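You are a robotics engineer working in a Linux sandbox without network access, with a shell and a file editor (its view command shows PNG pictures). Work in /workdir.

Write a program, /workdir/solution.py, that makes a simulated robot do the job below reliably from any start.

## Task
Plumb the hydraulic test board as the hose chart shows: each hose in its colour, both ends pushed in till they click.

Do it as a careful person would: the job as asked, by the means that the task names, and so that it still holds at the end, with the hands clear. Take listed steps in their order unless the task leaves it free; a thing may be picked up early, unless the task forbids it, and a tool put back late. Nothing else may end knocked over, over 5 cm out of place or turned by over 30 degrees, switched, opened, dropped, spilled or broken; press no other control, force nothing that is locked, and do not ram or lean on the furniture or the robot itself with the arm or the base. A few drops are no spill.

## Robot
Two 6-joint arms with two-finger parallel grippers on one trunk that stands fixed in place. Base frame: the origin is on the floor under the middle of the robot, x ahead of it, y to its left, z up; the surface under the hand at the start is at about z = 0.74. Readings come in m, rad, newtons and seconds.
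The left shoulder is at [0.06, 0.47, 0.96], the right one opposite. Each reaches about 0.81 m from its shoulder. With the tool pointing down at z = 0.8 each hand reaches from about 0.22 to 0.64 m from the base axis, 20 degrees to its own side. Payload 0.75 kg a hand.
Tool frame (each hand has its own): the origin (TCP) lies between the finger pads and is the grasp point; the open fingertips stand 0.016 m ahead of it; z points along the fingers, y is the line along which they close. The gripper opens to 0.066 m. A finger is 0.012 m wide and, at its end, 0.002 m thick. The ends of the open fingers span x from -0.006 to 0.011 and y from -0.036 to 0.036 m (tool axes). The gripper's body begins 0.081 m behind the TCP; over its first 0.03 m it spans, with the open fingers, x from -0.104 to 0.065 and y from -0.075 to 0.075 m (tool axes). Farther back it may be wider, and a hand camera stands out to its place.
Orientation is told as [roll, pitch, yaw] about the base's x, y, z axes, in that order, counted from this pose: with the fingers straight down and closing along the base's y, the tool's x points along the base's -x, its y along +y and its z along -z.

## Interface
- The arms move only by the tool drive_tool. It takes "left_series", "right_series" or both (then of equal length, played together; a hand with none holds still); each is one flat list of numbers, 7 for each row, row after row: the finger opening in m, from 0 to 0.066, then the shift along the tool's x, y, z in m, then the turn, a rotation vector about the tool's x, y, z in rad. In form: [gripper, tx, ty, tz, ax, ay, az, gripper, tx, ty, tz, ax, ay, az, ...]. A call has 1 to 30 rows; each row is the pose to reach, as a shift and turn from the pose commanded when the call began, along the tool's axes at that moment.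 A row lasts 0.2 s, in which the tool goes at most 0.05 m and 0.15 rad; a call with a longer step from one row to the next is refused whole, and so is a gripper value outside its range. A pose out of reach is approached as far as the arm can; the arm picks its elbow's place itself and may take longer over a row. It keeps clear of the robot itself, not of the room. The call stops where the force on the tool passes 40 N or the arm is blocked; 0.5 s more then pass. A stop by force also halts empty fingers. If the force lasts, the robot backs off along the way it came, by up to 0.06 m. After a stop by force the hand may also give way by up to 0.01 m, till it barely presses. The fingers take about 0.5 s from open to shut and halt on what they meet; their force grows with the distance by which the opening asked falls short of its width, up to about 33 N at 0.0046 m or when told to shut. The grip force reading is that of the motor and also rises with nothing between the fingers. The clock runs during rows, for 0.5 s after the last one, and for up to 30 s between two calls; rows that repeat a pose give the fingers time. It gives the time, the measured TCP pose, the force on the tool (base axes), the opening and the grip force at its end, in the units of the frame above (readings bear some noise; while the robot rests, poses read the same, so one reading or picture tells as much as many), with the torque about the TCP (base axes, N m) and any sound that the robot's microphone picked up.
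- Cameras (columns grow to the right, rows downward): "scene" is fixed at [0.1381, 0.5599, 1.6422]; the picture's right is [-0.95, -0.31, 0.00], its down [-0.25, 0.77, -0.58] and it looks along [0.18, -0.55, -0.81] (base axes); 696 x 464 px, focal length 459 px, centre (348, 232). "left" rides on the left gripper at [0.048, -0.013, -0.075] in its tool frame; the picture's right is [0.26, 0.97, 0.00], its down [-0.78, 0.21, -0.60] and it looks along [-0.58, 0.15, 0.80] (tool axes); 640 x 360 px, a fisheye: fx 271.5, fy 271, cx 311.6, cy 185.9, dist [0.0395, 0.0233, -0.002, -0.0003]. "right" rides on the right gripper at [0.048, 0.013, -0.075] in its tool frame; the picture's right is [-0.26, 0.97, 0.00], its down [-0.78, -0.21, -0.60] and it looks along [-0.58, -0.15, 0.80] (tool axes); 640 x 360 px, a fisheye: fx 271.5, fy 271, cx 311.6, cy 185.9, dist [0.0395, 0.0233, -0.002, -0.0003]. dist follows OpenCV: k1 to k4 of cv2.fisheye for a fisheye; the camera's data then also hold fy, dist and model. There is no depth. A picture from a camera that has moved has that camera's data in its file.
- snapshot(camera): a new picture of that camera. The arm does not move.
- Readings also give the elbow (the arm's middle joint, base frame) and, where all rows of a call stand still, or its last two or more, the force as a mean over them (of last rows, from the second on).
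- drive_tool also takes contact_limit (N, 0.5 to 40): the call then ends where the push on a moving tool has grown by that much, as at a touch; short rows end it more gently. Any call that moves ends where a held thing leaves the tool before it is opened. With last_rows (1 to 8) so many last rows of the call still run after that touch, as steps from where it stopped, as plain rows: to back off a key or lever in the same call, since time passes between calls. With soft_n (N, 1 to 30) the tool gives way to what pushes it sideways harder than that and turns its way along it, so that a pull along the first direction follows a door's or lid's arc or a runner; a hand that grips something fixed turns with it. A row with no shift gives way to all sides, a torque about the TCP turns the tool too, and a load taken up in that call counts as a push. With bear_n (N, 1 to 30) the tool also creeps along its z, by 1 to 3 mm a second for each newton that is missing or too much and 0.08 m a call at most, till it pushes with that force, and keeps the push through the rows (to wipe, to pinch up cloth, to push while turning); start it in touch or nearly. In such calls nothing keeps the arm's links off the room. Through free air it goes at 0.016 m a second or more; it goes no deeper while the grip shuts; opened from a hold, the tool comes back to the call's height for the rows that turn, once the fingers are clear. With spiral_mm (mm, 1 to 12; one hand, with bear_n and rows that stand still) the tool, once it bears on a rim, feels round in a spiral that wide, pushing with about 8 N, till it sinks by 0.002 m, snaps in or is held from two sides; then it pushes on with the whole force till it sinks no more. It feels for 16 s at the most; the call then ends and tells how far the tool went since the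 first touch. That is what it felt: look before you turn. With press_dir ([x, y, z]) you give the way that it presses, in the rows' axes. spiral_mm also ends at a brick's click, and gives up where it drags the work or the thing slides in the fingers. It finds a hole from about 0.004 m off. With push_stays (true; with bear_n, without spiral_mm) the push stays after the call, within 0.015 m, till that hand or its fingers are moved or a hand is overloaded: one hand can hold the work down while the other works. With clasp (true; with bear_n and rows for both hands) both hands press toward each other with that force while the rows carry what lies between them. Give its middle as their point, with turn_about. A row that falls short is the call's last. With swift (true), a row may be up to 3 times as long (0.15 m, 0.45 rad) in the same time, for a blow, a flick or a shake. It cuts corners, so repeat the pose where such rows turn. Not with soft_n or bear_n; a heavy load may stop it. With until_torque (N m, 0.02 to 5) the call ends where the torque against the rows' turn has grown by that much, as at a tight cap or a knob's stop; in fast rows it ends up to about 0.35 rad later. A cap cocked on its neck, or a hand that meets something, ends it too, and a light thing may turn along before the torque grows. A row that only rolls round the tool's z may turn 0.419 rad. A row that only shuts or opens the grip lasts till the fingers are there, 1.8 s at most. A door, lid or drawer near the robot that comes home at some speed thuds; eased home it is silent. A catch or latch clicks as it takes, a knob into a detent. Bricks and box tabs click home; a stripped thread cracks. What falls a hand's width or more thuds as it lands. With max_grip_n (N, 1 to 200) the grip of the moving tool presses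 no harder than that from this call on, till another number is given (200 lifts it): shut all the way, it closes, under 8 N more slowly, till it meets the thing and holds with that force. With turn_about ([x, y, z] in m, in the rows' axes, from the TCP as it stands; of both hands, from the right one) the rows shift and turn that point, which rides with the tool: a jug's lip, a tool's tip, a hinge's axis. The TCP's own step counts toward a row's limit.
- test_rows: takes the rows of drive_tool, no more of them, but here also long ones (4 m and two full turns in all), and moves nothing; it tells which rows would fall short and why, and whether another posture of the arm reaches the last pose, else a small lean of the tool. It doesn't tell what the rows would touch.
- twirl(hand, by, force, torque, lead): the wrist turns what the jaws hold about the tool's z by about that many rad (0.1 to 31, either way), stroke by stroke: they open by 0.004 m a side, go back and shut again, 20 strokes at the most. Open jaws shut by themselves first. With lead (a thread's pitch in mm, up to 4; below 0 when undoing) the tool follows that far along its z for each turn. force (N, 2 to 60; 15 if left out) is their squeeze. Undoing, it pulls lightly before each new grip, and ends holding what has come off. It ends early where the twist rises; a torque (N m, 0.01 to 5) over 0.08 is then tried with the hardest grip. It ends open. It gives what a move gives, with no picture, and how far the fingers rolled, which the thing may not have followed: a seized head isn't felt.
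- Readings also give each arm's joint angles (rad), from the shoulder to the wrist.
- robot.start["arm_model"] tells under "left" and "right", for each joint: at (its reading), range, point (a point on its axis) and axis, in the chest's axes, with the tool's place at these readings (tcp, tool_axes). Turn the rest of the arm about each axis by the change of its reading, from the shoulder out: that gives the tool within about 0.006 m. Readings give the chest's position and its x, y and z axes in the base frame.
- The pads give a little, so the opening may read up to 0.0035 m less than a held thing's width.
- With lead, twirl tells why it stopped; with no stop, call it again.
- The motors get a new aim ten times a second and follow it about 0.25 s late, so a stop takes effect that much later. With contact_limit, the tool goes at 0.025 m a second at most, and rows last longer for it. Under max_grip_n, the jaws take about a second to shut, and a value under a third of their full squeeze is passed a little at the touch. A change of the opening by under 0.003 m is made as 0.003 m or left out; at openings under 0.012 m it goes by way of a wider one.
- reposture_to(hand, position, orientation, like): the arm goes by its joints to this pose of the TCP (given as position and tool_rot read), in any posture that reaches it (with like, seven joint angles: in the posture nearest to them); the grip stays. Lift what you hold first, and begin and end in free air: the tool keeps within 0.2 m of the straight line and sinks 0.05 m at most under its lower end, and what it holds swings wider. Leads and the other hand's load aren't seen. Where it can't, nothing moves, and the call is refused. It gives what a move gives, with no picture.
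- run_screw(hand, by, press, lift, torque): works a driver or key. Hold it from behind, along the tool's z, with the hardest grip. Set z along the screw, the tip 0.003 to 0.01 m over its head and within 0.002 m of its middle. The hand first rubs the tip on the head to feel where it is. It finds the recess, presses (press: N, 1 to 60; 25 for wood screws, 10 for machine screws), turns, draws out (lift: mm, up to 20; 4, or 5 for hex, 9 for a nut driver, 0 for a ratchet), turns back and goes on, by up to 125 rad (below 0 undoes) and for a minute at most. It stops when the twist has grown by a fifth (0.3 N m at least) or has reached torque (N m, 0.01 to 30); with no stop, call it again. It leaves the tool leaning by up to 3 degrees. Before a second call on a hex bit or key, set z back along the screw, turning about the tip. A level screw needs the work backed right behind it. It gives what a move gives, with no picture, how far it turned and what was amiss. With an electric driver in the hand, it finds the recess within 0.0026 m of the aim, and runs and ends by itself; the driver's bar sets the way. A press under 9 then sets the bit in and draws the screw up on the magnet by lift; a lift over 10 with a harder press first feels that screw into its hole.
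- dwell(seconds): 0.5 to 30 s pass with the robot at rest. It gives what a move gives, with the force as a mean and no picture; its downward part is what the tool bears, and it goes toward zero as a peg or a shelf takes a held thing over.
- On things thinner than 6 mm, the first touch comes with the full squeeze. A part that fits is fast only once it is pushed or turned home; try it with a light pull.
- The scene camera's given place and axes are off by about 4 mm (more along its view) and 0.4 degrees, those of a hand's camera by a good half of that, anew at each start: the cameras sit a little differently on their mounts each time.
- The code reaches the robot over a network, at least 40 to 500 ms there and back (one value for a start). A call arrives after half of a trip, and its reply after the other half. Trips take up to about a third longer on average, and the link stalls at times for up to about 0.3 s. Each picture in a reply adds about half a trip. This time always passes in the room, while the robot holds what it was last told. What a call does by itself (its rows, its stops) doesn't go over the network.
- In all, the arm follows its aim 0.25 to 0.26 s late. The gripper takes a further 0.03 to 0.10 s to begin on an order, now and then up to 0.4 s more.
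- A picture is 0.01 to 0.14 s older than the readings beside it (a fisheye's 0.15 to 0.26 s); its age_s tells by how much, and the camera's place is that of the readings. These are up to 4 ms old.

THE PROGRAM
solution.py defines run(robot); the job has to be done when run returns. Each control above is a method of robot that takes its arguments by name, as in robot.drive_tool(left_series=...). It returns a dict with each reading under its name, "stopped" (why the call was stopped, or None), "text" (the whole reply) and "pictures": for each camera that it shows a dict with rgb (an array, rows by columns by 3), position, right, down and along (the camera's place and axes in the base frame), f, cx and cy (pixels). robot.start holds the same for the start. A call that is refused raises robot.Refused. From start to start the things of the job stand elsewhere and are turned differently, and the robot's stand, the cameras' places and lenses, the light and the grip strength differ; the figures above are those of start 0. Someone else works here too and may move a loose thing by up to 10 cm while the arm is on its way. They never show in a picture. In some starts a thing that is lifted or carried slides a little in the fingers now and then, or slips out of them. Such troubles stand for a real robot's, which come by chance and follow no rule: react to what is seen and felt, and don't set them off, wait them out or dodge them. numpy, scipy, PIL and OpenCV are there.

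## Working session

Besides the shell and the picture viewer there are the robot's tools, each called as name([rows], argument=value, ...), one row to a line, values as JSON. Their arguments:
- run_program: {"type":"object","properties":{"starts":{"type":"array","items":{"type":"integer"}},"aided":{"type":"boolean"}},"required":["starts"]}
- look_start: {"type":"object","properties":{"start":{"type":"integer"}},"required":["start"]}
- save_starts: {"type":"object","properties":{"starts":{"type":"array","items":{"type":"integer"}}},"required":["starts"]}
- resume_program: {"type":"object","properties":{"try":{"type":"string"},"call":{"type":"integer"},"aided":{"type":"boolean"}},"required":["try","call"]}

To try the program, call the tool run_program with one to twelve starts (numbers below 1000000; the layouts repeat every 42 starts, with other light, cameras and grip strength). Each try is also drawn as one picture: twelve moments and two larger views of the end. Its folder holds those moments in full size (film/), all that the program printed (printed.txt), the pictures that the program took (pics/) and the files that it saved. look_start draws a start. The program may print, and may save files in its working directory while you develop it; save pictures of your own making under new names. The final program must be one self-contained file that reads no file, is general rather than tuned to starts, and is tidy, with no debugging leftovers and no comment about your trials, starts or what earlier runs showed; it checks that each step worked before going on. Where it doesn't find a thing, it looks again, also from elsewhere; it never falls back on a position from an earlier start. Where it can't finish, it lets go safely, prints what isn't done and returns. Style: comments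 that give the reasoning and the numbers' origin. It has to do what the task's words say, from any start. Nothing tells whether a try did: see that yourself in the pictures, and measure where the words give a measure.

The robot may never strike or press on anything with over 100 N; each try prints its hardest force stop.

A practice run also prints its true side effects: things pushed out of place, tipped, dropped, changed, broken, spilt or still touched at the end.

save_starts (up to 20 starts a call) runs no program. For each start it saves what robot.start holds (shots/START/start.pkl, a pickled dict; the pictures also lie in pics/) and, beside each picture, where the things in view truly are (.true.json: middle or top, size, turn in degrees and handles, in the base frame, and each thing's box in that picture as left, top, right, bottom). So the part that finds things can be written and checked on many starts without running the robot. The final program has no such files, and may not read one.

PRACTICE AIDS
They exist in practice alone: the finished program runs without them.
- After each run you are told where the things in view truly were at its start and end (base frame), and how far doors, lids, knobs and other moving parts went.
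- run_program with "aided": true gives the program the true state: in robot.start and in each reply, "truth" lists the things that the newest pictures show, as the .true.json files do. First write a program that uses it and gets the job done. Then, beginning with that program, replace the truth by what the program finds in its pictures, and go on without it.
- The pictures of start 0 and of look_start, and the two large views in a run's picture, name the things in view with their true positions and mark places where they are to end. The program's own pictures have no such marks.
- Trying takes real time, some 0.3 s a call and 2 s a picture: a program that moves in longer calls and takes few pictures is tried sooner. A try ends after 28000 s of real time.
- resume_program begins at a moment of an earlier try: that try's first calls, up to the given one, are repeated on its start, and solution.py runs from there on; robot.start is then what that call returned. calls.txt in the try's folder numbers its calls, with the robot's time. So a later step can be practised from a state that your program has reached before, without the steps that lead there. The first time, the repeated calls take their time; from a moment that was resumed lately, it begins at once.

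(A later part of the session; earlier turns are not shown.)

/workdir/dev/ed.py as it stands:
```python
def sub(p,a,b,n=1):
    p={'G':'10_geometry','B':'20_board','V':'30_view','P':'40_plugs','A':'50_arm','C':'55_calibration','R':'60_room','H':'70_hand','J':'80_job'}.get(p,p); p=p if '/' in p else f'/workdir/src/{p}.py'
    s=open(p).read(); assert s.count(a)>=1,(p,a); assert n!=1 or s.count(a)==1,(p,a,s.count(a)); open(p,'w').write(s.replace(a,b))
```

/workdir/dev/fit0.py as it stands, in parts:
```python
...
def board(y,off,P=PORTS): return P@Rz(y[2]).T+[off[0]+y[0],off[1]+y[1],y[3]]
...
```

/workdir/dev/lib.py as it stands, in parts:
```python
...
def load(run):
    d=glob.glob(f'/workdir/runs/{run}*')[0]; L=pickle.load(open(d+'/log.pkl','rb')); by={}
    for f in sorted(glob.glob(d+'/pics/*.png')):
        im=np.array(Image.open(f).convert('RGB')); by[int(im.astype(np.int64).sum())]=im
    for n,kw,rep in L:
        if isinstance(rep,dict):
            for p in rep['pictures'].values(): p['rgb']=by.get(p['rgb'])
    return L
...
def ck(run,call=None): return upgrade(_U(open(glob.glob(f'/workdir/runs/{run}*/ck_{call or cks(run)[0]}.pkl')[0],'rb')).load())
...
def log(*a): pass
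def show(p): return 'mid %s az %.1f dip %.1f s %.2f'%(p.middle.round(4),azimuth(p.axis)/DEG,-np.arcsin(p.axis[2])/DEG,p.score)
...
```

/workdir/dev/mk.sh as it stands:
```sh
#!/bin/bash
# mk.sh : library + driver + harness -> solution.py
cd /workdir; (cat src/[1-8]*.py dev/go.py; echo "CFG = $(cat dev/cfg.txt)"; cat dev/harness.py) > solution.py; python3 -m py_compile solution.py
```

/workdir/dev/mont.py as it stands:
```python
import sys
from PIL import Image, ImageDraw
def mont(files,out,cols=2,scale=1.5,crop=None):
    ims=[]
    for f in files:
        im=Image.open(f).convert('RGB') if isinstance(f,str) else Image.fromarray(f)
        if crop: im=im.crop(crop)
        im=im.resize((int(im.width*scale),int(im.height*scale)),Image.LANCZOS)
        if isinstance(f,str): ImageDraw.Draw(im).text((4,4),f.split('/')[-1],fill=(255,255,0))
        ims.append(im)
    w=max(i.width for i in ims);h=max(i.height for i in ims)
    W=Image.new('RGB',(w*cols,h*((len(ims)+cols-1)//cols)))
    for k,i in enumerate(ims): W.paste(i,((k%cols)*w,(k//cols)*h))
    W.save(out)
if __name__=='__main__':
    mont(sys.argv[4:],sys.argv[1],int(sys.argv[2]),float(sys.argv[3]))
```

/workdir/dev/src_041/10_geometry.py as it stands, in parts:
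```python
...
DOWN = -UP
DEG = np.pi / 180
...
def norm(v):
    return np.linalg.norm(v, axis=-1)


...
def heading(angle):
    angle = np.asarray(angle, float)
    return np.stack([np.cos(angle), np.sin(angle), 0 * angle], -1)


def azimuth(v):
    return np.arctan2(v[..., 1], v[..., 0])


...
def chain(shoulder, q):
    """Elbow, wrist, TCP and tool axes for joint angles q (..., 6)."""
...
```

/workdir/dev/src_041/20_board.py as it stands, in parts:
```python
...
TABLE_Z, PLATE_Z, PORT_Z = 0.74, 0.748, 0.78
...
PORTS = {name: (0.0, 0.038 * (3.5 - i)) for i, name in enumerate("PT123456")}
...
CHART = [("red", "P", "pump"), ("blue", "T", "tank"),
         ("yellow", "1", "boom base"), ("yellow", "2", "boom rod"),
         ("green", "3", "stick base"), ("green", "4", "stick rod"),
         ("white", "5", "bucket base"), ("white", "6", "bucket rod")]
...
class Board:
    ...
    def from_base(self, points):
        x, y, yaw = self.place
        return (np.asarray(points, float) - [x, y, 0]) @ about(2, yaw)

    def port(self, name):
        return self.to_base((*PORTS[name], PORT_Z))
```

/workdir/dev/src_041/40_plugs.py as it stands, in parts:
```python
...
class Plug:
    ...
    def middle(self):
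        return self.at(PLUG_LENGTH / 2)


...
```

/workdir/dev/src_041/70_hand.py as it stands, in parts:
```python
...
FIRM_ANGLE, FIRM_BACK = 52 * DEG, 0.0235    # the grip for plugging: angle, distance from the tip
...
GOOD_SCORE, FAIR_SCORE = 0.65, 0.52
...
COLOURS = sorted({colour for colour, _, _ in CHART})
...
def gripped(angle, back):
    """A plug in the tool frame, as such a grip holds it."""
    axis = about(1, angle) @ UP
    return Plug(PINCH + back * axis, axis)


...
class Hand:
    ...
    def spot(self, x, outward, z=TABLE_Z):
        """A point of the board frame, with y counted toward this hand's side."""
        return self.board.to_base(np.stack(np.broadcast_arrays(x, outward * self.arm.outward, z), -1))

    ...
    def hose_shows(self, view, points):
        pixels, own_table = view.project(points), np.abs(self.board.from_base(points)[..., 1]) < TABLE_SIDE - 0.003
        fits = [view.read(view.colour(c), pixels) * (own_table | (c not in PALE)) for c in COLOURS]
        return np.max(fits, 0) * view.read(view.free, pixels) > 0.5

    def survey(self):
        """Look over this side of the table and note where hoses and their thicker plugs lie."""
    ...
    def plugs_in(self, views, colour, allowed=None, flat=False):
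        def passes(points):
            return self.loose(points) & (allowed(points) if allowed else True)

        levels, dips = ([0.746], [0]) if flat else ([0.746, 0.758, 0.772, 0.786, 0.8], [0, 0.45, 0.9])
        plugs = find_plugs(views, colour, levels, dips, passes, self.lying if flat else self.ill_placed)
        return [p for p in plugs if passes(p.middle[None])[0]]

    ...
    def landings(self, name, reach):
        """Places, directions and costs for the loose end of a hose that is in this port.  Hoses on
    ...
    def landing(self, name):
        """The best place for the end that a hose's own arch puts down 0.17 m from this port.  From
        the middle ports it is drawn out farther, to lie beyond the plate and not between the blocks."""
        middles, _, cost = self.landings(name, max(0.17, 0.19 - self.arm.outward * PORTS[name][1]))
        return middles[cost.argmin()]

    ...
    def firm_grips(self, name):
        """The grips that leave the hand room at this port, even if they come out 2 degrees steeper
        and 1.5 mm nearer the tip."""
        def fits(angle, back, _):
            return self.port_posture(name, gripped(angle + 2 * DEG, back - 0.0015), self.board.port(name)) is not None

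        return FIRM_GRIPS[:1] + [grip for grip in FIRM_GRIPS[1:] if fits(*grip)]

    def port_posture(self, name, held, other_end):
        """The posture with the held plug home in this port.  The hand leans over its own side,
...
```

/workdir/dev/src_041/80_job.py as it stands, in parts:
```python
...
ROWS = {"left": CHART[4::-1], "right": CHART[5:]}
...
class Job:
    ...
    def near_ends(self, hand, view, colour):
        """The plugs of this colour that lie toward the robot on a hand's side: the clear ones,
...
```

```bash
cd /workdir; cat src/50_arm.py; cat src/30_view.py
```

```text
# ------------------------------------------------------------------ arms
# The readings come from the motors.  The true joint angles differ from them by a constant, and
# the camera and the shoulder sit a little off their places; all is fitted from pictures of the ports.
# Outside this class, all poses and joint angles are true ones.

# A joint comes to rest short of its aim by its friction, and the loaded ones sag (rad).
FRICTION = np.array([1.3, 14.3, 8.2, 4.5, 4.7, 4.3]) / 1000
SAG = np.array([0, 18, 5.5, 0, 0, 0]) / 1000
STIFFNESS = np.array([130, 260, 260, 110, 130, 50])         # N m / rad
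OPEN = 0.066
SETTLE = 3      # rows of rest before a picture, which is up to 0.26 s older than its readings


def numbers(values):
    return [float(v) for v in np.ravel(values)]


class Arm:
    def __init__(self, robot, side):
        self.robot, self.side = robot, side
        self.outward = 1 if side == "left" else -1
        self.signs = np.array([-1, 1, 1, -1, 1, -1]) if side == "left" else np.ones(6)
        self.nominal = np.array([0.06, 0.47 * self.outward, 0.96])      # the shoulder, as the robot has it
        # Out of the other arm's way, over its own side of the table.
        self.home = inverse(self.nominal, np.array([0.33, 0.42 * self.outward, 0.98]), TOOL_DOWN)[0]
        self.gains = np.ones(3)             # the camera's white balance
        self.errors = np.zeros(15)          # joint offsets, the camera's shift and turn, the shoulder's shift
        self.sag, self.friction, self.way = SAG.copy(), FRICTION.copy(), np.zeros(6)
        self.sounds = []                    # what the microphone has picked up
        self.note(robot.start)
        self.command, self.opening = self.read - self.sag, min(self.width, OPEN)
        camera = View(robot.start["pictures"][side])
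        _, _, tcp, axes = chain(self.nominal, self.read)
        self.mount = (camera.position - tcp) @ axes, axes.T @ camera.axes

    def note(self, reply):
        axes = Rotation.from_euler("xyz", reply[f"{self.side}_tool_rot"]).as_matrix() @ TOOL_DOWN
        rough = np.delete(reply[f"{self.side}_joint angles"], 2) * self.signs
        self.read = self.angles(reply[f"{self.side}_position"], axes, rough)
        self.width = reply[f"{self.side}_gripper_width"]
        self.force = np.array(reply[f"{self.side}_ft_force"])  # dev
        self.listen(reply)

    def listen(self, reply):
        self.sounds += [word for word in ("snap", "pop") if word in str(reply.get("heard"))]
        if reply.get("heard"): log('HEARD', reply["heard"])  # dev

    def call(self, control, **arguments):
        """The robot's reply to a move, or None if it refused."""
        try:
            reply = getattr(self.robot, control)(**arguments)
        except self.robot.Refused:
            log('REFUSED', control, self.robot.log[-1][2])  # dev
            return None
        self.note(reply)
        if reply["stopped"]:
            self.command = self.read.copy()     # after a stop the robot aims at where it is
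            log('STOPPED', said(reply)[:200])  # dev
        if "out of reach" in reply["text"]: log('SHORT', said(reply)[:200])  # dev
        if "leant" in reply["text"]: log('LEANT', said(reply)[:200])  # dev
        return reply

    def angles(self, position, axes, rough):
        """Read joint angles (noise 2 mrad), sharpened by the read pose (0.1 mm, 0.5 mrad)."""
        q, weight = rough, np.repeat([1e4, 2e3], 3)
        for _ in range(3):
            _, _, tcp, now = chain(self.nominal, q)
            miss = np.r_[weight * np.r_[position - tcp, turn_vector(axes @ now.T)], 200 * (rough - q)]
            q = q + np.linalg.lstsq(np.r_[weight[:, None] * jacobian(self.nominal, q), 200 * np.eye(6)],
                                    miss, rcond=None)[0]
        return q

    @property
    def shoulder(self):
        return self.nominal + self.errors[12:]

    @property
    def q(self):
        return self.read + self.errors[:6]

    @property
    def pose(self):
        return chain(self.shoulder, self.q)[2:]

    def posture(self, position, axes):
        return nearest_posture(self.shoulder, position, axes, self.q)

    def raised(self, q, height):
        """A posture with the TCP lifted to this height, and drawn in as far as that takes."""
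        _, _, tcp, axes = chain(self.shoulder, q)
        for pull in (0, 0.03, 0.06, 0.1, 0.15):
            lifted = tcp + max(height - tcp[2], 0) * UP + pull * unit((self.shoulder - tcp) * [1, 1, 0])
            posture = nearest_posture(self.shoulder, lifted, axes, q)
            if np.all(spare_range(posture) > 0.05) and np.abs(posture - q).max() < 1.2:
                return posture
        return q

    # -------------------------------------------------------------- seeing

    def camera(self, read, errors):
        _, _, tcp, axes = chain(self.nominal + errors[12:], read + errors[:6])
        return tcp + axes @ (self.mount[0] + errors[6:9]), axes @ turn(errors[9:12]) @ self.mount[1]

    def view_of(self, picture):
        view = View(picture)
        # The arm creeps a little after a move; the camera's place is fresher than the reading.
        axes = view.axes @ self.mount[1].T
        self.read = self.angles(view.position - axes @ self.mount[0], axes, self.read)
        view.arm, view.angles, view.opening, view.gains = self, self.read, self.width, self.gains
        return self.replace(view)

    def replace(self, view):
        """Put a view where the present calibration says it was taken."""
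        view.position, view.axes = self.camera(view.angles, self.errors)
        view.tool = chain(self.shoulder, view.angles + self.errors[:6])[2:]
        view.hide_fingers(view.opening, *view.tool)
        return view

    def look(self):
        reply = self.robot.snapshot(camera=self.side)
        self.listen(reply)
        return self.view_of(reply["pictures"][self.side])

    # -------------------------------------------------------------- moving

    def line(self, start, goal, count):
        """Postures that carry the TCP straight from `start` to `goal` while the wrist's joints
        turn evenly, which also leads smoothly past the stretched wrist."""
        share = np.linspace(0, 1, count + 1)[1:, None]
        path = start + share * (goal - start)
        a, b = chain(self.shoulder, np.array([start, goal]))[2]
        for _ in range(4):
            tcp = chain(self.shoulder, path)[2]
            jac = np.stack([(chain(self.shoulder, path + 1e-5 * e)[2] - tcp) / 1e-5 for e in np.eye(6)[:3]], -1)
            step = np.linalg.solve(np.swapaxes(jac, 1, 2) @ jac + 1e-4 * np.eye(3),
                                   np.swapaxes(jac, 1, 2) @ (a + share * (b - a) - tcp)[..., None])
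            path[:, :3] += np.clip(step[..., 0], -0.4, 0.4)
        return path

    def route(self, postures, pace):
        """One posture a row through the given ones; `pace` is the TCP's step in metres."""
        path = [self.q[None]]
        for goal in postures:
            start = path[-1][-1]
            fine = np.r_[start[None], self.line(start, goal, 12)]
            _, _, tcp, axes = chain(self.shoulder, fine)
            turned = Rotation.from_matrix(np.swapaxes(axes[:-1], 1, 2) @ axes[1:]).magnitude()
            # A row may turn the tool by 0.15 rad; the rest is room for the friction lead.
            rows = max(norm(np.diff(tcp, axis=0)).max() / pace, turned.max() / 0.11,
                       np.abs(np.diff(fine, axis=0)).max() / 0.17)
            path.append(self.line(start, goal, max(1, int(np.ceil(12 * rows)))))
        return np.concatenate(path[1:])

    def aims(self, path):
        """What to command so that the joints, lagging by friction and sag, follow `path`."""
        aims, way, turned_at = [], self.way.copy(), self.q
        for q in path:
            moved = np.abs(q - turned_at) > 0.0012
            way = np.where(moved, np.sign(q - turned_at), way)
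            turned_at = np.where(moved, q, turned_at)
            aims.append(q - self.errors[:6] - self.sag + self.friction * way)
        self.way = way
        return np.array(aims)

    def drive(self, aims):
        """Drive through commanded joint angles, 30 rows a call, until something stops the arm."""
        _, _, tcp, axes = chain(self.nominal, np.r_[self.command[None], aims])
        steps = np.maximum(norm(np.diff(tcp, axis=0)) / 0.047,
                           Rotation.from_matrix(np.swapaxes(axes[:-1], 1, 2) @ axes[1:]).magnitude() / 0.14)
        aims = np.concatenate([np.linspace(a, b, int(n) + 2)[1:]
                               for a, b, n in zip([self.command, *aims], aims, steps)])
        for part in np.array_split(aims, -(-len(aims) // 30)):
            _, _, tcp, axes = chain(self.nominal, np.r_[self.command[None], part])
            rows = np.c_[np.full(len(part), self.opening), (tcp[1:] - tcp[0]) @ axes[0],
                         turn_vector(axes[0].T @ axes[1:])]
            reply = self.call("drive_tool", **{f"{self.side}_series": numbers(rows)})
            if reply is None or reply["stopped"] or "out of reach" in reply["text"]:
                # A row that falls short ends the call, and leaves the robot's aim unknown.  That
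                # has to be set anew, as all rows count from it.
                if not (reply and reply["stopped"]):
                    self.command = self.read - self.sag
                    self.swing(self.command)
                return False
            self.command = part[-1]
        return True

    def swing(self, aim):
        """Go by the joints to these commanded angles."""
        _, _, tcp, axes = chain(self.nominal, aim)
        reply = self.call(
            "reposture_to", hand=self.side, position=numbers(tcp), like=numbers(np.insert(aim * self.signs, 2, 0)),
            orientation=numbers(Rotation.from_matrix(axes @ TOOL_DOWN).as_euler("xyz")))
        if reply is None or reply["stopped"]:
            return False
        self.command = aim
        return True

    def send(self, aims):
        """Go through commanded joint angles.  Rows of poses can't tell the robot which way to take
        past the stretched wrist, so that bit of the way, 0.1 rad to either side, goes by the joints."""
        if not np.isfinite(aims).all():
            return False
        pitch = aims[:, 4] * np.sign(self.command[4])
        if pitch.min() > -0.1:
            return self.drive(aims)
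        beyond = int(np.argmax(pitch <= -0.1))
        before = int(np.argmax(pitch < 0.1))
        if before and not self.drive(aims[:before]):
            return False
        return (self.swing(aims[beyond]) or self.drive(aims[before:beyond + 1])) and self.send(aims[beyond:])

    def move(self, *postures, pace=0.035, opening=None, rest=1, learn=True):
        """Go through postures and stand still for `rest` rows.  Tells whether the arm got there."""
        if not np.isfinite(postures).all():
            return False
        if opening is not None:
            self.opening = float(np.clip(opening, 0, OPEN))
        start, path = self.q, self.route(postures, pace)
        aims = self.aims(path)
        done = self.send(np.r_[aims, np.tile(aims[-1], (rest, 1))])
        miss = self.q - path[-1]
        if done and learn and np.abs(miss).max() < 0.025:
            clear = np.abs(path[-1] - path[max(0, len(path) - 6)] if len(path) > 5 else path[-1] - start) > 0.01
            self.sag += 0.3 * miss * clear
            self.friction = np.clip(self.friction - 0.15 * miss * clear * self.way, 0.3 * FRICTION, 2 * FRICTION)
        if np.abs(miss).max() > 0.05: log('MISS', miss.round(2))  # dev
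        return done

    def relax(self):
        """Aim at where the arm is, so that it neither presses nor pulls beyond its friction."""
        self.way = np.zeros(6)
        return self.send(self.aims([self.q] * 2))

    def grip(self, opening):
        self.opening = float(np.clip(opening, 0, OPEN))
        # Fingers that scrub on the table can trip the force stop; that also takes the load off.
        if not self.relax():
            self.relax()


# ------------------------------------------------------------------ pictures

def ramp(x, zero, one):
    return np.clip((x - zero) / (one - zero), 0, 1)


class View:
    """One hand-camera picture and the place it was taken from."""

    def __init__(self, picture):
        self.rgb = np.asarray(picture["rgb"])
        self.position = np.array(picture["position"], float)
        u, _, vt = np.linalg.svd(np.array([picture["right"], picture["down"], picture["along"]], float).T)
        self.axes = u @ vt
        self.focal = np.array([picture["f"], picture.get("fy", picture["f"])], float)
        self.centre = np.array([picture["cx"], picture["cy"]], float)
        self.lens = [float(k) for k in picture["dist"]]
        self.free = np.ones(self.rgb.shape[:2], np.float32)     # 0 where something hides the view
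        self.gains = np.ones(3)
        self.maps = {}

    def placed(self, position, axes):
        other = copy.copy(self)
        other.position, other.axes = position, axes
        return other

    def stretch(self, angle):
        a, k = angle * angle, self.lens
        return 1 + a * (k[0] + a * (k[1] + a * (k[2] + a * k[3])))

    def project(self, points):
        q = ((points - self.position) @ self.axes).astype(np.result_type(points, np.float32))
        r = np.hypot(q[..., 0], q[..., 1]) + 1e-9
        angle = np.arctan2(r, q[..., 2])
        return self.centre + self.focal * q[..., :2] * (angle * self.stretch(angle) / r)[..., None]

    def rays(self, pixels):
        xy = (np.asarray(pixels, float) - self.centre) / self.focal
        angle = bent = norm(xy) + 1e-9
        for _ in range(8):
            angle = bent / self.stretch(angle)
        return np.concatenate([xy * (np.sin(angle) / bent)[..., None], np.cos(angle)[..., None]], -1) @ self.axes.T

    def on_level(self, pixels, z):
        rays = self.rays(pixels)
        return self.position + rays * ((z - self.position[2]) / np.minimum(rays[..., 2], -1e-3))[..., None]

    def read(self, image, pixels):
        """Bilinear samples of an image at pixels of any shape; zero outside it."""
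        flat = pixels.reshape(-1, 2).astype(np.float32)
        padded = np.zeros((-(-len(flat) // 512) * 512, 2), np.float32)
        padded[:len(flat)] = flat
        values = cv2.remap(image, padded.reshape(-1, 512, 2), None, cv2.INTER_LINEAR)
        return values.reshape(len(padded), -1)[:len(flat)].reshape(pixels.shape[:-1] + image.shape[2:])

    def sees(self, points):
        return self.read(self.free, self.project(points))

    def hide(self, points):
        cv2.fillConvexPoly(self.free, cv2.convexHull(np.round(self.project(points)).astype(np.int32)), 0)

    def hide_fingers(self, opening, tcp, axes):
        h, w = self.free.shape
        # The lens draws a circle of about 315 px radius; the corners outside it are black.
        self.free = (np.hypot(*np.meshgrid(np.arange(w) - w / 2, np.arange(h) - h / 2)) < 312).astype(np.float32)
        for side in (-1, 1):
            for piece in finger_pieces(opening, side):
                a, b = piece[:, None, None], piece[None, :, None]
                self.hide(tcp + (a + (b - a) * np.linspace(0, 1, 5)[:, None]).reshape(-1, 3) @ axes.T)

    def balanced(self):
        """The picture without its colour cast; what the camera has clipped to white stays white."""
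        if "rgb" not in self.maps:
            rgb = np.minimum(self.rgb * np.float32(self.gains / self.gains.min() / 255), 1)
            self.maps["rgb"] = cv2.GaussianBlur(rgb.astype(np.float32), (0, 0), 0.6)
        return self.maps["rgb"]

    def lab(self):
        if "lab" not in self.maps:
            self.maps["lab"] = cv2.cvtColor(self.balanced(), cv2.COLOR_RGB2Lab)
        return self.maps["lab"]

    def colour(self, name):
        """How well each pixel fits a material, 0 to 1.  Hue and saturation carry the decision,
        since the faces of one plug differ by a factor of three in brightness."""
        if name not in self.maps:
            hue, sat, value = cv2.split(cv2.cvtColor(self.balanced() + 0.02, cv2.COLOR_RGB2HSV))

            def near(middle, full, none):
                return ramp(np.abs((hue - middle + 180) % 360 - 180), none, full)

            lit = ramp(value, 0.08, 0.16)
            # Yellow in a bright picture, and brass that mirrors a lamp, clip in red and then in
            # green; that makes them pale and takes their hue to 60 degrees.
            glare = near(58, 8, 16) * ramp(value, 0.85, 0.97)
            self.maps[name] = {
                "red": lambda: near(0, 12, 24) * ramp(sat, 0.25, 0.45) * lit,
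                "blue": lambda: near(224, 18, 35) * ramp(sat, 0.28, 0.48) * lit,
                "green": lambda: near(132, 25, 50) * ramp(sat, 0.22, 0.4) * lit,
                "yellow": lambda: np.maximum(near(48, 8, 16) * ramp(sat, 0.42, 0.62) * lit, glare * ramp(sat, 0.25, 0.45)),
                "white": lambda: ramp(sat, 0.27, 0.15) * ramp(value, 0.25, 0.45),
                "brass": lambda: np.maximum(near(46, 16, 28) * ramp(sat, 0.35, 0.58) * lit, glare * ramp(sat, 0.04, 0.14)),
                "steel": lambda: ramp(sat, 0.38, 0.2),
            }[name]().astype(np.float32)
        return self.maps[name]


def finger_pieces(opening, side):
    """Convex pieces of one finger in the tool frame, from sections (z, x from, x to, thickness)."""
    rings = [np.array([(x, side * (opening / 2 + y), z) for x in (x0, x1) for y in (0, thick)])
             for z, x0, x1, thick in FINGER_SECTIONS]
    return [np.r_[a, b] for a, b in zip(rings, rings[1:])]


FINGER_SECTIONS = [(0.0155, -0.002, 0.009, 0.002), (-0.03, -0.0095, 0.02, 0.019),
                   (-0.04, -0.011, 0.022, 0.036), (-0.075, -0.016, 0.024, 0.042)]


# ------------------------------------------------------------------ ports

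def level_patch(view, centre, half, step):
    """Brassiness of the picture, laid out on the level of the ports round `centre`."""
    if "ring" not in view.maps:
        # Green less blue is high on brass, and near zero or below on all that surrounds a port.
        g, b = view.rgb[..., 1].astype(np.float32), view.rgb[..., 2].astype(np.float32)
        view.maps["ring"] = (g - b) / (g + b + 40)
    span = step * np.arange(-half, half + 1)
    pixels = view.project(centre + np.stack([*np.meshgrid(span, span), np.zeros((len(span),) * 2)], -1))
    return view.read(view.maps["ring"], pixels), view.read(view.free, pixels)


def ring_pattern(step, blur):
    half = round((RING_OUTER + 0.0021) / step)
    r = step * np.hypot(*np.mgrid[-half:half + 1, -half:half + 1])
    return (erf((r - RING_INNER) / blur) - erf((r - RING_OUTER) / blur)).astype(np.float32) / 2, half


def find_rings(view, middle):
    """All ring-like spots on the level of the ports, best first."""
    step, half = 0.001, 330
    patch, free = level_patch(view, middle, half, step)
    pattern, n = ring_pattern(step, 0.0014)
    fit = cv2.matchTemplate(patch, pattern, cv2.TM_CCOEFF_NORMED)
    zero_mean = pattern - pattern.mean()
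    depth = cv2.matchTemplate(patch, zero_mean / (zero_mean ** 2).sum(), cv2.TM_CCORR)
    fit[(depth < 0.04) | (free[n:-n, n:-n] < 0.5)] = 0
    rows, cols = np.nonzero((fit == cv2.dilate(fit, np.ones((11, 11)))) & (fit > 0.55))
    best = np.argsort(-fit[rows, cols])[:40]
    return middle + step * np.c_[cols[best] + n - half, rows[best] + n - half, 0 * best]


def measure_rings(view, ports, reach, least=0.72):
    """Indices and pixels of the ports' rings that show within `reach` of where they should, and
    correlate with the pattern by `least`."""
    step = 0.0004
    pattern, n = ring_pattern(step, 0.001)
    half = n + round(reach / step)
    indices, pixels = [], []
    for k, port in enumerate(ports):
        offset = view.position - port
        # Skip rings that are under about 3 px deep in the picture.
        if offset[2] <= 0 or dot(offset, offset) / offset[2] > 0.75:
            continue
        patch, free = level_patch(view, port, half, step)
        fit = cv2.matchTemplate(patch, pattern, cv2.TM_CCOEFF_NORMED)
        i, j = np.unravel_index(fit.argmax(), fit.shape)
        if fit[i, j] < least or min(i, j) == 0 or max(i, j) == len(fit) - 1:
            continue
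        if free[i:i + 2 * n + 1, j:j + 2 * n + 1][pattern > 0.3].min() < 0.5:
            continue
        fine = [(a - c) / (2 * (a + c - 2 * b)) for a, b, c in (fit[i, j - 1:j + 2], fit[i - 1:i + 2, j])]
        indices.append(k)
        pixels.append(view.project(port + step * np.array([j + fine[0] + n - half, i + fine[1] + n - half, 0])))
    return np.array(indices, int), np.reshape(pixels, (-1, 2))


def resect(view, points, pixels):
    """The view moved so that the points fall on the pixels."""
    def moved(x):
        return view.placed(view.position + x[:3], turn(x[3:]) @ view.axes)

    def residuals(x):
        return np.r_[(moved(x).project(points) - pixels).ravel(), x[:3] / 0.1, x[3:] / 0.3]

    return moved(robust_fit(residuals, np.zeros(6), rounds=6, scale=3))


def recognise_ports(view, ports):
    """Tell which ring is which port while the camera's turn is still up to 10 degrees off.
    Any two rings taken for two ports fix a similarity; the one that explains most rings wins."""
    rings = find_rings(view, ports.mean(0))
    seen, model = rings[:, 0] + 1j * rings[:, 1], ports[:, 0] + 1j * ports[:, 1]
    guesses = []
    for a, b in itertools.combinations(range(min(len(seen), 14)), 2):
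        factor = (seen[a] - seen[b]) / (model[:, None] - model + 1e-9)
        for i, j in zip(*np.nonzero((np.abs(np.log(np.abs(factor))) < 0.3) & (np.abs(np.angle(factor)) < 0.5))):
            miss = np.abs((seen[a] + factor[i, j] * (model - model[i]))[:, None] - seen)
            guesses.append((np.exp(-(miss.min(1) / 0.008) ** 2).sum(), miss.argmin(1), miss.min(1) < 0.012))
    best = np.zeros(0, int), np.zeros((0, 2))
    for _, ring_of, matched in sorted(guesses, key=lambda g: -g[0])[:5]:
        indices, pixels, trial = np.nonzero(matched)[0], view.project(rings[ring_of[matched]]), view
        for reach in (0.008, 0.003):
            if len(indices) >= 4:
                trial = resect(trial, ports[indices], pixels)
                indices, pixels = measure_rings(trial, ports, reach)
        # The manifold's ports alone are evenly spaced and could be miscounted by one.
        if len(indices) > len(best[0]) and (indices >= 8).sum() >= 2:
            best = indices, pixels
    return best
```

```bash
cd /workdir/dev; grep -nE 'near ends white|laid' ../runs/041_start43/log.txt | head -20 | cut -c1-250; cat pics.py
```

```text
8:38 81s  near ends white ['mid [0.3182 0.311  0.7464] az 176 dip 0 s 0.78']
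13:41 86s  near ends white ['mid [ 0.3682 -0.3036  0.7471] az 179 dip 3 s 0.72']
22:59 120s   laid mid [0.3498 0.0234 0.7861] az 90 dip -0 s 1.00 [1.03 0.95 0.91 0.   1.27 2.6 ]
29:84 172s   laid mid [0.3251 0.3834 0.7461] az 180 dip -0 s 1.00 [-0.31  0.31  2.37  0.01  0.45  2.82]
32:87 181s  near ends white ['mid [0.3181 0.3111 0.7461] az 176 dip -0 s 0.78']
37:102 208s   laid mid [ 0.3498 -0.0166  0.7861] az -90 dip 0 s 1.00 [-1.03  0.93  0.95 -0.    1.26 -2.6 ]
43:121 249s   laid mid [ 0.4245 -0.3967  0.7461] az 180 dip -0 s 1.00 [ 0.2   0.49  2.   -0.    0.65  0.2 ]
51:139 280s   laid mid [0.3498 0.0234 0.7861] az 90 dip -0 s 1.00 [1.03 0.96 0.91 0.   1.27 2.61]
58:164 332s   laid mid [0.325  0.3234 0.7461] az 180 dip -0 s 1.00 [-0.49  0.36  2.27 -0.01  0.52  2.66]
63:167 341s  near ends white []
68:170 346s  near ends white ['mid [ 0.3681 -0.286   0.7471] az 175 dip 3 s 0.74', 'mid [ 0.3978 -0.3983  0.746 ] az 29 dip 0 s 0.41']
72:173 350s  near ends white []
81:191 381s  near ends white []
190:381 727s   laid mid [0.3623 0.2302 0.7461] az 88 dip -0 s 1.00 [-0.9   0.79  1.51  0.42  1.4   0.51]
196:395 748s   laid mid [0.4336 0.215  0.7461] az 68 dip -0 s 1.00 [-0.61  0.66  1.65 -0.02  0.83  1.36]
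295:569 1076s  near ends white ['mid [ 0.3681 -0.2858  0.7471] az 175 dip 3 s 0.73', 'mid [ 0.4001 -0.3969  0.7458] az 26 dip -0 s 0.40']
330:633 1222s  near ends white ['mid [ 0.3987 -0.398   0.7459] az 27 dip 0 s 0.40']
# pics.py run out cols scale call call ... : pictures of these calls (numbers as in log.txt)
import sys; sys.path.insert(0,'/workdir/dev')
from lib import *
L=load(sys.argv[1]); d=glob.glob(f'/workdir/runs/{sys.argv[1]}*')[0]
base=int(open(d+'/log.txt').readline().split()[0]) if L[0][2].get('t',0)>0.5 else 0
if os.path.exists(d+'/base.txt'): base=int(open(d+'/base.txt').read())
ims=[]
for a in sys.argv[5:]:
    ks=range(int(a.split('-')[0]),int(a.split('-')[-1])+1)
    for k in ks:
        n,kw,rep=L[k-base]
        if isinstance(rep,dict):
            for s,p in rep['pictures'].items():
                if p['rgb'] is not None: ims.append(cv2.putText(p['rgb'].copy(),'%d %s'%(k,s),(2,16),0,0.6,(255,255,0),2))
mont(ims,sys.argv[2],int(sys.argv[3]),float(sys.argv[4]))
```

```bash
cd /workdir/dev; python pics.py 041_start43 ../v/a.png 2 1.2 41 170 569 633-638
```

```text
(no output)
```

View /workdir/v/a.png

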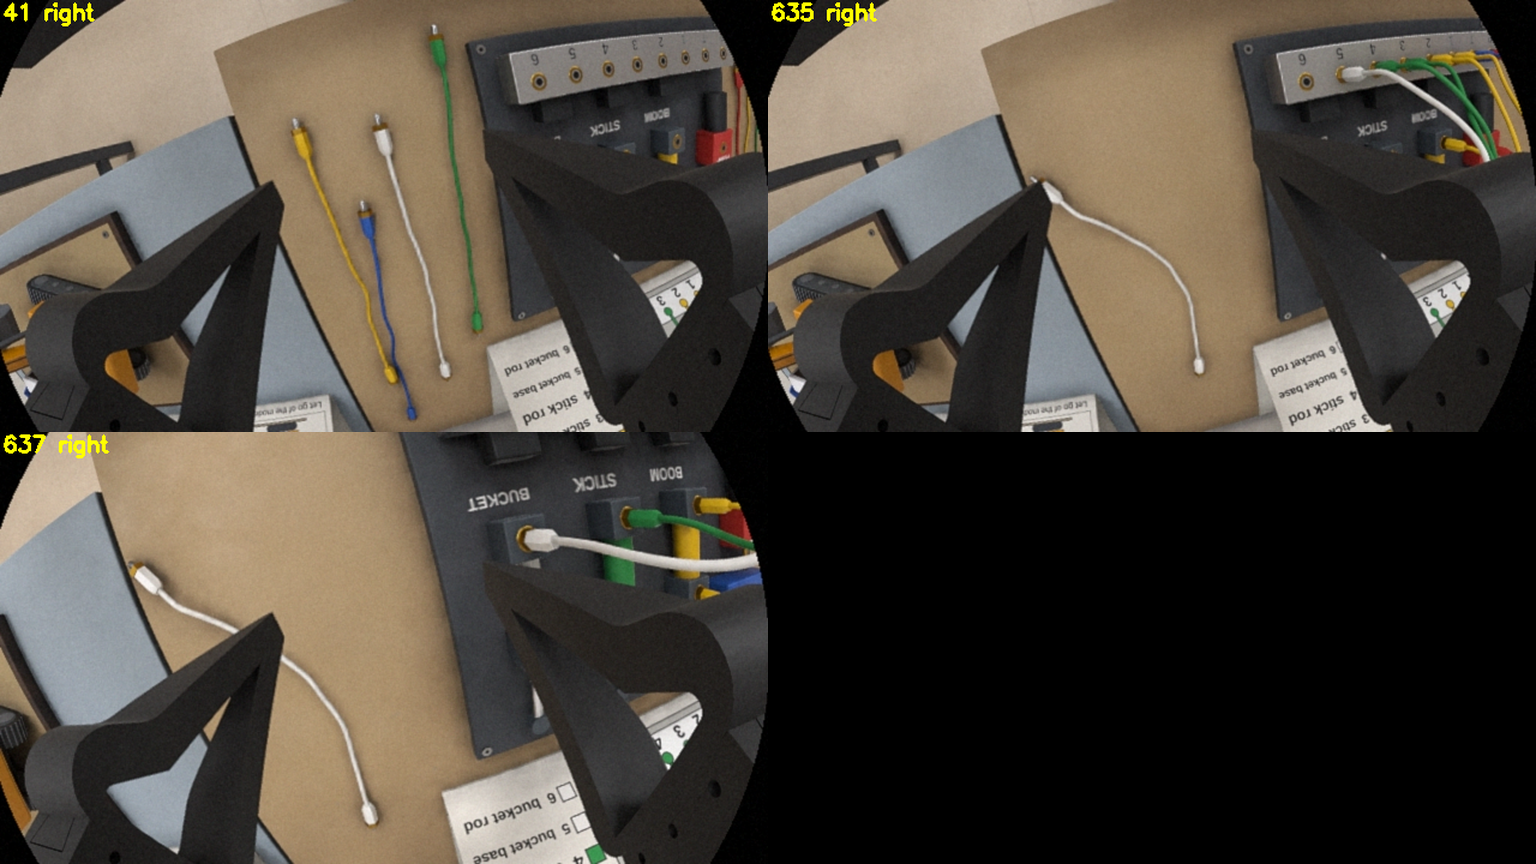

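```bash
cd /workdir/dev; cat > e1.py <<'E'
from ed import sub
sub('H','''        """Look over this side of the table and note where hoses and their thicker plugs lie."""
        view = self.view(self.spot(-0.015, 0.28), DOWN, 0.29, self.arm.home, heading(self.board.place[2]))
        if view:
            grid = self.spot(*np.meshgrid(np.arange(-0.09, 0.3, 0.002), np.arange(0.18, 0.5, 0.002)), TABLE_Z + 0.004)
            shows = self.hose_shows(view, grid)
            self.hoses = grid[shows][::2]
            self.lumps = grid[cv2.erode(shows.astype(np.uint8), np.ones((4, 4), np.uint8), borderValue=0) > 0]
        return view
''','''        """Look over this side of the table and note where hoses and their thicker plugs lie.
        It takes two pictures, as the fingers hide a part of each."""
        views = [self.view(self.spot(-0.015, y), DOWN, 0.29, self.arm.home, heading(self.board.place[2])) for y in (0.35, 0.28)]
        views = [view for view in views if view]
        if views:
            grid = self.spot(*np.meshgrid(np.arange(-0.09, 0.3, 0.002), np.arange(0.18, 0.5, 0.002)), TABLE_Z + 0.004)
            shows = np.array([self.hose_shows(view, grid) for view in views], np.uint8)
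            thick = [cv2.erode(one, np.ones((4, 4), np.uint8), borderValue=0) for one in shows]
            self.hoses, self.lumps = grid[shows.any(0)][::2], grid[np.any(thick, 0)]
        return views
''')
sub('H','''        """The best place for the end that a hose's own arch puts down 0.17 m from this port.  From
        the middle ports it is drawn out farther, to lie beyond the plate and not between the blocks."""
        middles, _, cost = self.landings(name, max(0.17, 0.19 - self.arm.outward * PORTS[name][1]))
''','''        """The best place for the end that a hose's own arch puts down 0.17 m from this port."""
        middles, _, cost = self.landings(name, 0.17)
''')
sub('J','ROWS = {"left": CHART[4::-1], "right": CHART[5:]}','ROWS = {"left": CHART[3::-1], "right": CHART[4:]}')
sub('J','''    def near_ends(self, hand, view, colour):''','''    def near_ends(self, hand, views, colour):''')
sub('J','''        plugs = hand.plugs_in([view], colour, beside, flat=True) if view else []
        log(' near ends', colour, [show(p) for p in plugs])  # dev
        hand.resting[colour] = [p for p in plugs if p.score > FAIR_SCORE]
        return sorted(hand.resting[colour], key=lambda p: (-min(p.score, GOOD_SCORE), abs(p.middle[1] - self.board.place[1])))
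''','''        plugs, ends = [plug for view in views for plug in hand.plugs_in([view], colour, beside, flat=True)], []
        log(' near ends', colour, [show(p) for p in plugs])  # dev
        for plug in sorted(plugs, key=lambda p: -p.score):
            if plug.score > FAIR_SCORE and all(norm(plug.middle - end.middle) > 0.018 for end in ends):
                ends.append(plug)
        hand.resting[colour] = ends
        return sorted(ends, key=lambda p: (-min(p.score, GOOD_SCORE), abs(p.middle[1] - self.board.place[1])))
''')
sub('J','''        ends, spare = {colour: [] for colour in COLOURS}, {}
        for hand in self.hands:
            view = hand.survey()
''','''        ends = {colour: [] for colour in COLOURS}
        for hand in self.hands:
            views = hand.survey()
''')
sub('J','self.near_ends(hand, view, colour)]','self.near_ends(hand, views, colour)]')
sub('J','''        for colour, hand in itertools.product(COLOURS, self.hands):
            # The chart tells how many hoses there are, so that many of the best fits are taken as real.
            real = sorted(ends[colour], key=lambda end: -end[0])[:sum(row[0] == colour for row in CHART)]
            spare[hand, colour] = sum(end[1] is hand for end in real) - sum(row[0] == colour for row in ROWS[hand.arm.side])
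        ways = [], []
        for passes, (taker, giver) in zip(ways, (self.hands, self.hands[::-1])):
            for colour in dict.fromkeys(row[0] for row in ROWS[taker.arm.side]):
                # A hose that the giver has no use for is worth a search even if it wasn't seen.
                unused = all(row[0] != colour for row in ROWS[giver.arm.side])
                count = (max if unused else min)(spare[giver, colour], -spare[taker, colour])
                passes += [(colour, giver, taker)] * count
''','''        ways = [], []
        for passes, (taker, giver) in zip(ways, (self.hands, self.hands[::-1])):
            for colour, count in collections.Counter(row[0] for row in ROWS[taker.arm.side]).items():
                # The chart tells how many hoses there are, so that many of the best fits are taken
                # as real.  One that wasn't seen on either side is worth a search by the giver.
                real = sorted(ends[colour], key=lambda end: -end[0])[:count]
                passes += [(colour, giver, taker)] * (count - sum(hand is taker for _, hand in real))
''')
sub('G','import copy\n','import collections\nimport copy\n')
E
python e1.py; cat > t1.py <<'E'
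from lib import *
job=ck('041_start47'); 
for run in ('041_start47','041_start42','041_start46','041_start43','041_start53'):
    job=ck(run); h=job.hands[1]; job.room.seated={n:'x' for _,a,b in CHART[:4] for n in (a,b)}
    print(run,job.board.place.round(3))
    for name,other in (('3',h.landing('3')),('stick base',job.board.port('3'))):
        q=h.port_posture(name,gripped(FIRM_ANGLE,FIRM_BACK),other)
        print('  ',name,None if q is None else (q.round(2), round(azimuth(chain(h.arm.shoulder,q)[3][:,2])/DEG)),len(h.firm_grips(name)),job.board.from_base(other).round(3))
        job.room.seated[name]='x'
E
python t1.py
```

```text
041_start47 [0.301 0.064 0.003]
   3 (array([ 1.  ,  0.65,  1.82, -1.16, -0.41,  0.81]), 85) 4 [ 0.041 -0.184  0.746]
   stick base (array([ 0.83,  0.7 ,  1.7 , -1.38, -0.44,  0.99]), 80) 5 [ 0.    -0.019  0.78 ]
041_start42 [0.298 0.016 0.   ]
   3 (array([ 0.93,  0.56,  2.02, -1.06, -0.5 ,  0.63]), 85) 4 [ 0.041 -0.184  0.746]
   stick base (array([ 0.81,  0.59,  1.96, -0.9 , -0.41,  0.59]), 70) 5 [-0.    -0.019  0.78 ]
041_start46 [0.346 0.067 0.005]
   3 (array([ 1.28,  0.76,  1.58, -1.44,  0.64,  2.01]), 25) 4 [ 0.041 -0.184  0.746]
   stick base (array([ 0.79,  0.75,  1.59, -1.48, -0.41,  1.13]), 75) 5 [ 0.    -0.019  0.78 ]
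041_start43 [ 0.355 -0.037 -0.001]
   3 (array([ 1.18,  0.57,  2.01, -1.87,  0.59,  2.44]), 25) 5 [ 0.041 -0.184  0.746]
   stick base (array([ 0.65,  0.6 ,  1.94, -1.02, -0.44,  0.66]), 65) 5 [-0.    -0.019  0.78 ]
041_start53 [ 0.302 -0.034  0.008]
   3 (array([ 0.87,  0.49,  2.18, -0.88, -0.54,  0.46]), 80) 4 [ 0.041 -0.184  0.746]
   stick base (array([ 0.71,  0.54,  2.07, -0.94, -0.5 ,  0.55]), 70) 5 [-0.    -0.019  0.78 ]
```

```bash
cd /workdir; ls shots | sort -n | tr '\n' ' '; ls shots/0 shots/0/pics; echo "{'limit':2600}" > dev/cfg.txt; bash dev/mk.sh; cp -r src dev/src_042
```

```text
0 1 2 3 4 5 6 7 8 9 10 11 12 13 14 15 16 17 18 19 shots/0:
pics
start.pkl

shots/0/pics:
000_left.json
000_left.png
000_left.true.json
000_right.json
000_right.png
000_right.true.json
000_scene.json
000_scene.png
000_scene.true.json
```

save_starts(starts=[20,21,22,23,24,25,26,27,28,29,30,31,32,33,34,35,36,37,38,39])

```text
shots/20: start.pkl, pics/000_scene.true.json, pics/000_right.true.json, pics/000_left.true.json
shots/21: start.pkl, pics/000_scene.true.json, pics/000_right.true.json, pics/000_left.true.json
shots/22: start.pkl, pics/000_scene.true.json, pics/000_right.true.json, pics/000_left.true.json
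shots/23: start.pkl, pics/000_scene.true.json, pics/000_right.true.json, pics/000_left.true.json
shots/24: start.pkl, pics/000_scene.true.json, pics/000_right.true.json, pics/000_left.true.json
shots/25: start.pkl, pics/000_scene.true.json, pics/000_right.true.json, pics/000_left.true.json
shots/26: start.pkl, pics/000_scene.true.json, pics/000_right.true.json, pics/000_left.true.json
shots/27: start.pkl, pics/000_scene.true.json, pics/000_right.true.json, pics/000_left.true.json
shots/28: start.pkl, pics/000_scene.true.json, pics/000_right.true.json, pics/000_left.true.json
shots/29: start.pkl, pics/000_scene.true.json, pics/000_right.true.json, pics/000_left.true.json
shots/30: start.pkl, pics/000_scene.true.json, pics/000_right.true.json, pics/000_left.true.json
shots/31: start.pkl, pics/000_scene.true.json, pics/000_right.true.json, pics/000_left.true.json
shots/32: start.pkl, pics/000_scene.true.json, pics/000_right.true.json, pics/000_left.true.json
shots/33: start.pkl, pics/000_scene.true.json, pics/000_right.true.json, pics/000_left.true.json
shots/34: start.pkl, pics/000_scene.true.json, pics/000_right.true.json, pics/000_left.true.json
shots/35: start.pkl, pics/000_scene.true.json, pics/000_right.true.json, pics/000_left.true.json
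shots/36: start.pkl, pics/000_scene.true.json, pics/000_right.true.json, pics/000_left.true.json
shots/37: start.pkl, pics/000_scene.true.json, pics/000_right.true.json, pics/000_left.true.json
shots/38: start.pkl, pics/000_scene.true.json, pics/000_right.true.json, pics/000_left.true.json
shots/39: start.pkl, pics/000_scene.true.json, pics/000_right.true.json, pics/000_left.true.json
```

save_starts(starts=[40,41])

```text
shots/40: start.pkl, pics/000_scene.true.json, pics/000_right.true.json, pics/000_left.true.json
shots/41: start.pkl, pics/000_scene.true.json, pics/000_right.true.json, pics/000_left.true.json
```

```bash
cd /workdir/dev; python - <<'E'
import json,numpy as np,cv2
from PIL import Image
from mont import mont
t=json.load(open('../shots/20/pics/000_scene.true.json')); print([ (x['name'],x.get('centre',x.get('top'))) for x in (t if isinstance(t,list) else t['things'])][:40])
ims=[]
for k in range(20,42):
    im=np.array(Image.open(f'../shots/{k}/pics/000_scene.png').convert('RGB'))
    ims.append(cv2.putText(im[40:330,150:600].copy(),str(k),(2,16),0,0.6,(255,255,0),2))
mont(ims[:4],'../v/a.png',2,1.5)
E
```

```text
[('red hose', [0.4, 0.17, 0.743]), ('red hose end', [0.254, 0.176, 0.746]), ('red hose end', [0.546, 0.167, 0.746]), ('blue hose', [0.503, -0.349, 0.743]), ('blue hose end', [0.357, -0.341, 0.746]), ('blue hose end', [0.649, -0.355, 0.746]), ('yellow hose', [0.427, 0.213, 0.743]), ('yellow hose end', [0.281, 0.218, 0.746]), ('yellow hose end', [0.573, 0.205, 0.746]), ('yellow hose', [0.4, -0.379, 0.743]), ('yellow hose end', [0.254, -0.381, 0.746]), ('yellow hose end', [0.547, -0.38, 0.746]), ('green hose', [0.422, 0.249, 0.743]), ('green hose end', [0.276, 0.251, 0.746]), ('green hose end', [0.568, 0.249, 0.746]), ('green hose', [0.403, -0.245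, 0.743])]
```

View /workdir/v/a.png

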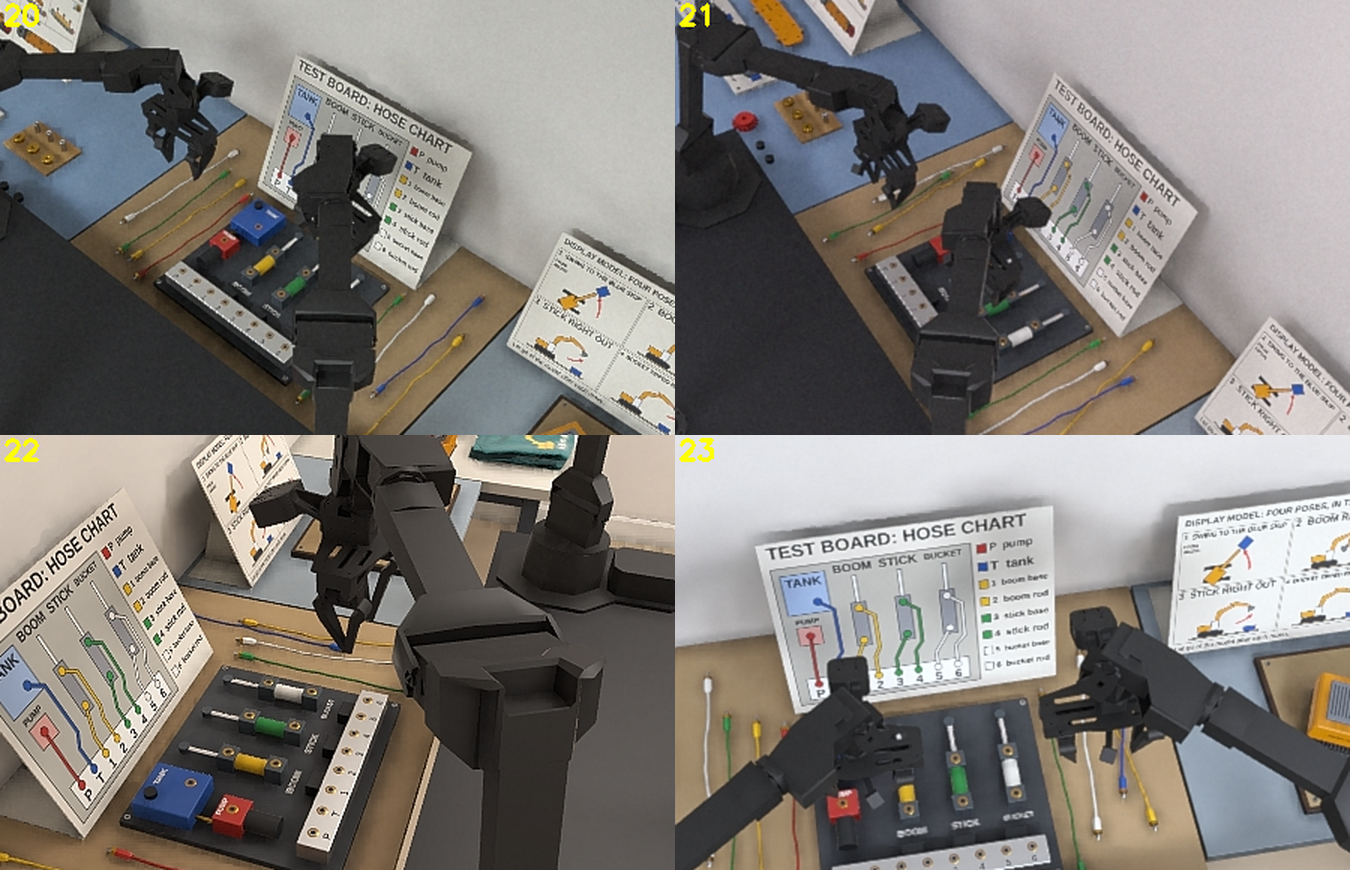

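```bash
cd /workdir/dev; python - <<'E'
import json,numpy as np,cv2,pickle
from PIL import Image
from mont import mont
ims=[]
for k in range(24,42):
    p=pickle.load(open(f'../shots/{k}/start.pkl','rb'))['pictures']['scene']
    t=json.load(open(f'../shots/{k}/pics/000_scene.true.json')); t=t if isinstance(t,list) else t['things']
    red=[x['centre'] for x in t if x['name']=='red hose']
    cx,cy=(red[0][0]-0.10,red[0][1]-0.2) if red else (0.33,0.0)
    u=np.linspace(0.27,-0.27,400); s=np.linspace(0.33,-0.04,274)
    P=np.array([cx+0.278,cy,0.75])+u[None,:,None]*np.array([0,1,0])+s[:,None,None]*np.array([0.32,0,0.947])
    q=(P-p['position'])@np.array([p['right'],p['down'],p['along']]).T
    m=(np.array([p['cx'],p['cy']])+p['f']*q[...,:2]/q[...,2:]).astype(np.float32)
    im=cv2.remap(np.asarray(p['rgb']),m,None,cv2.INTER_CUBIC)
    ims.append(cv2.putText(im.copy(),str(k),(2,16),0,0.6,(255,0,0),2))
mont(ims,'../v/a.png',4,1.0)
E
```

```text
(no output)
```

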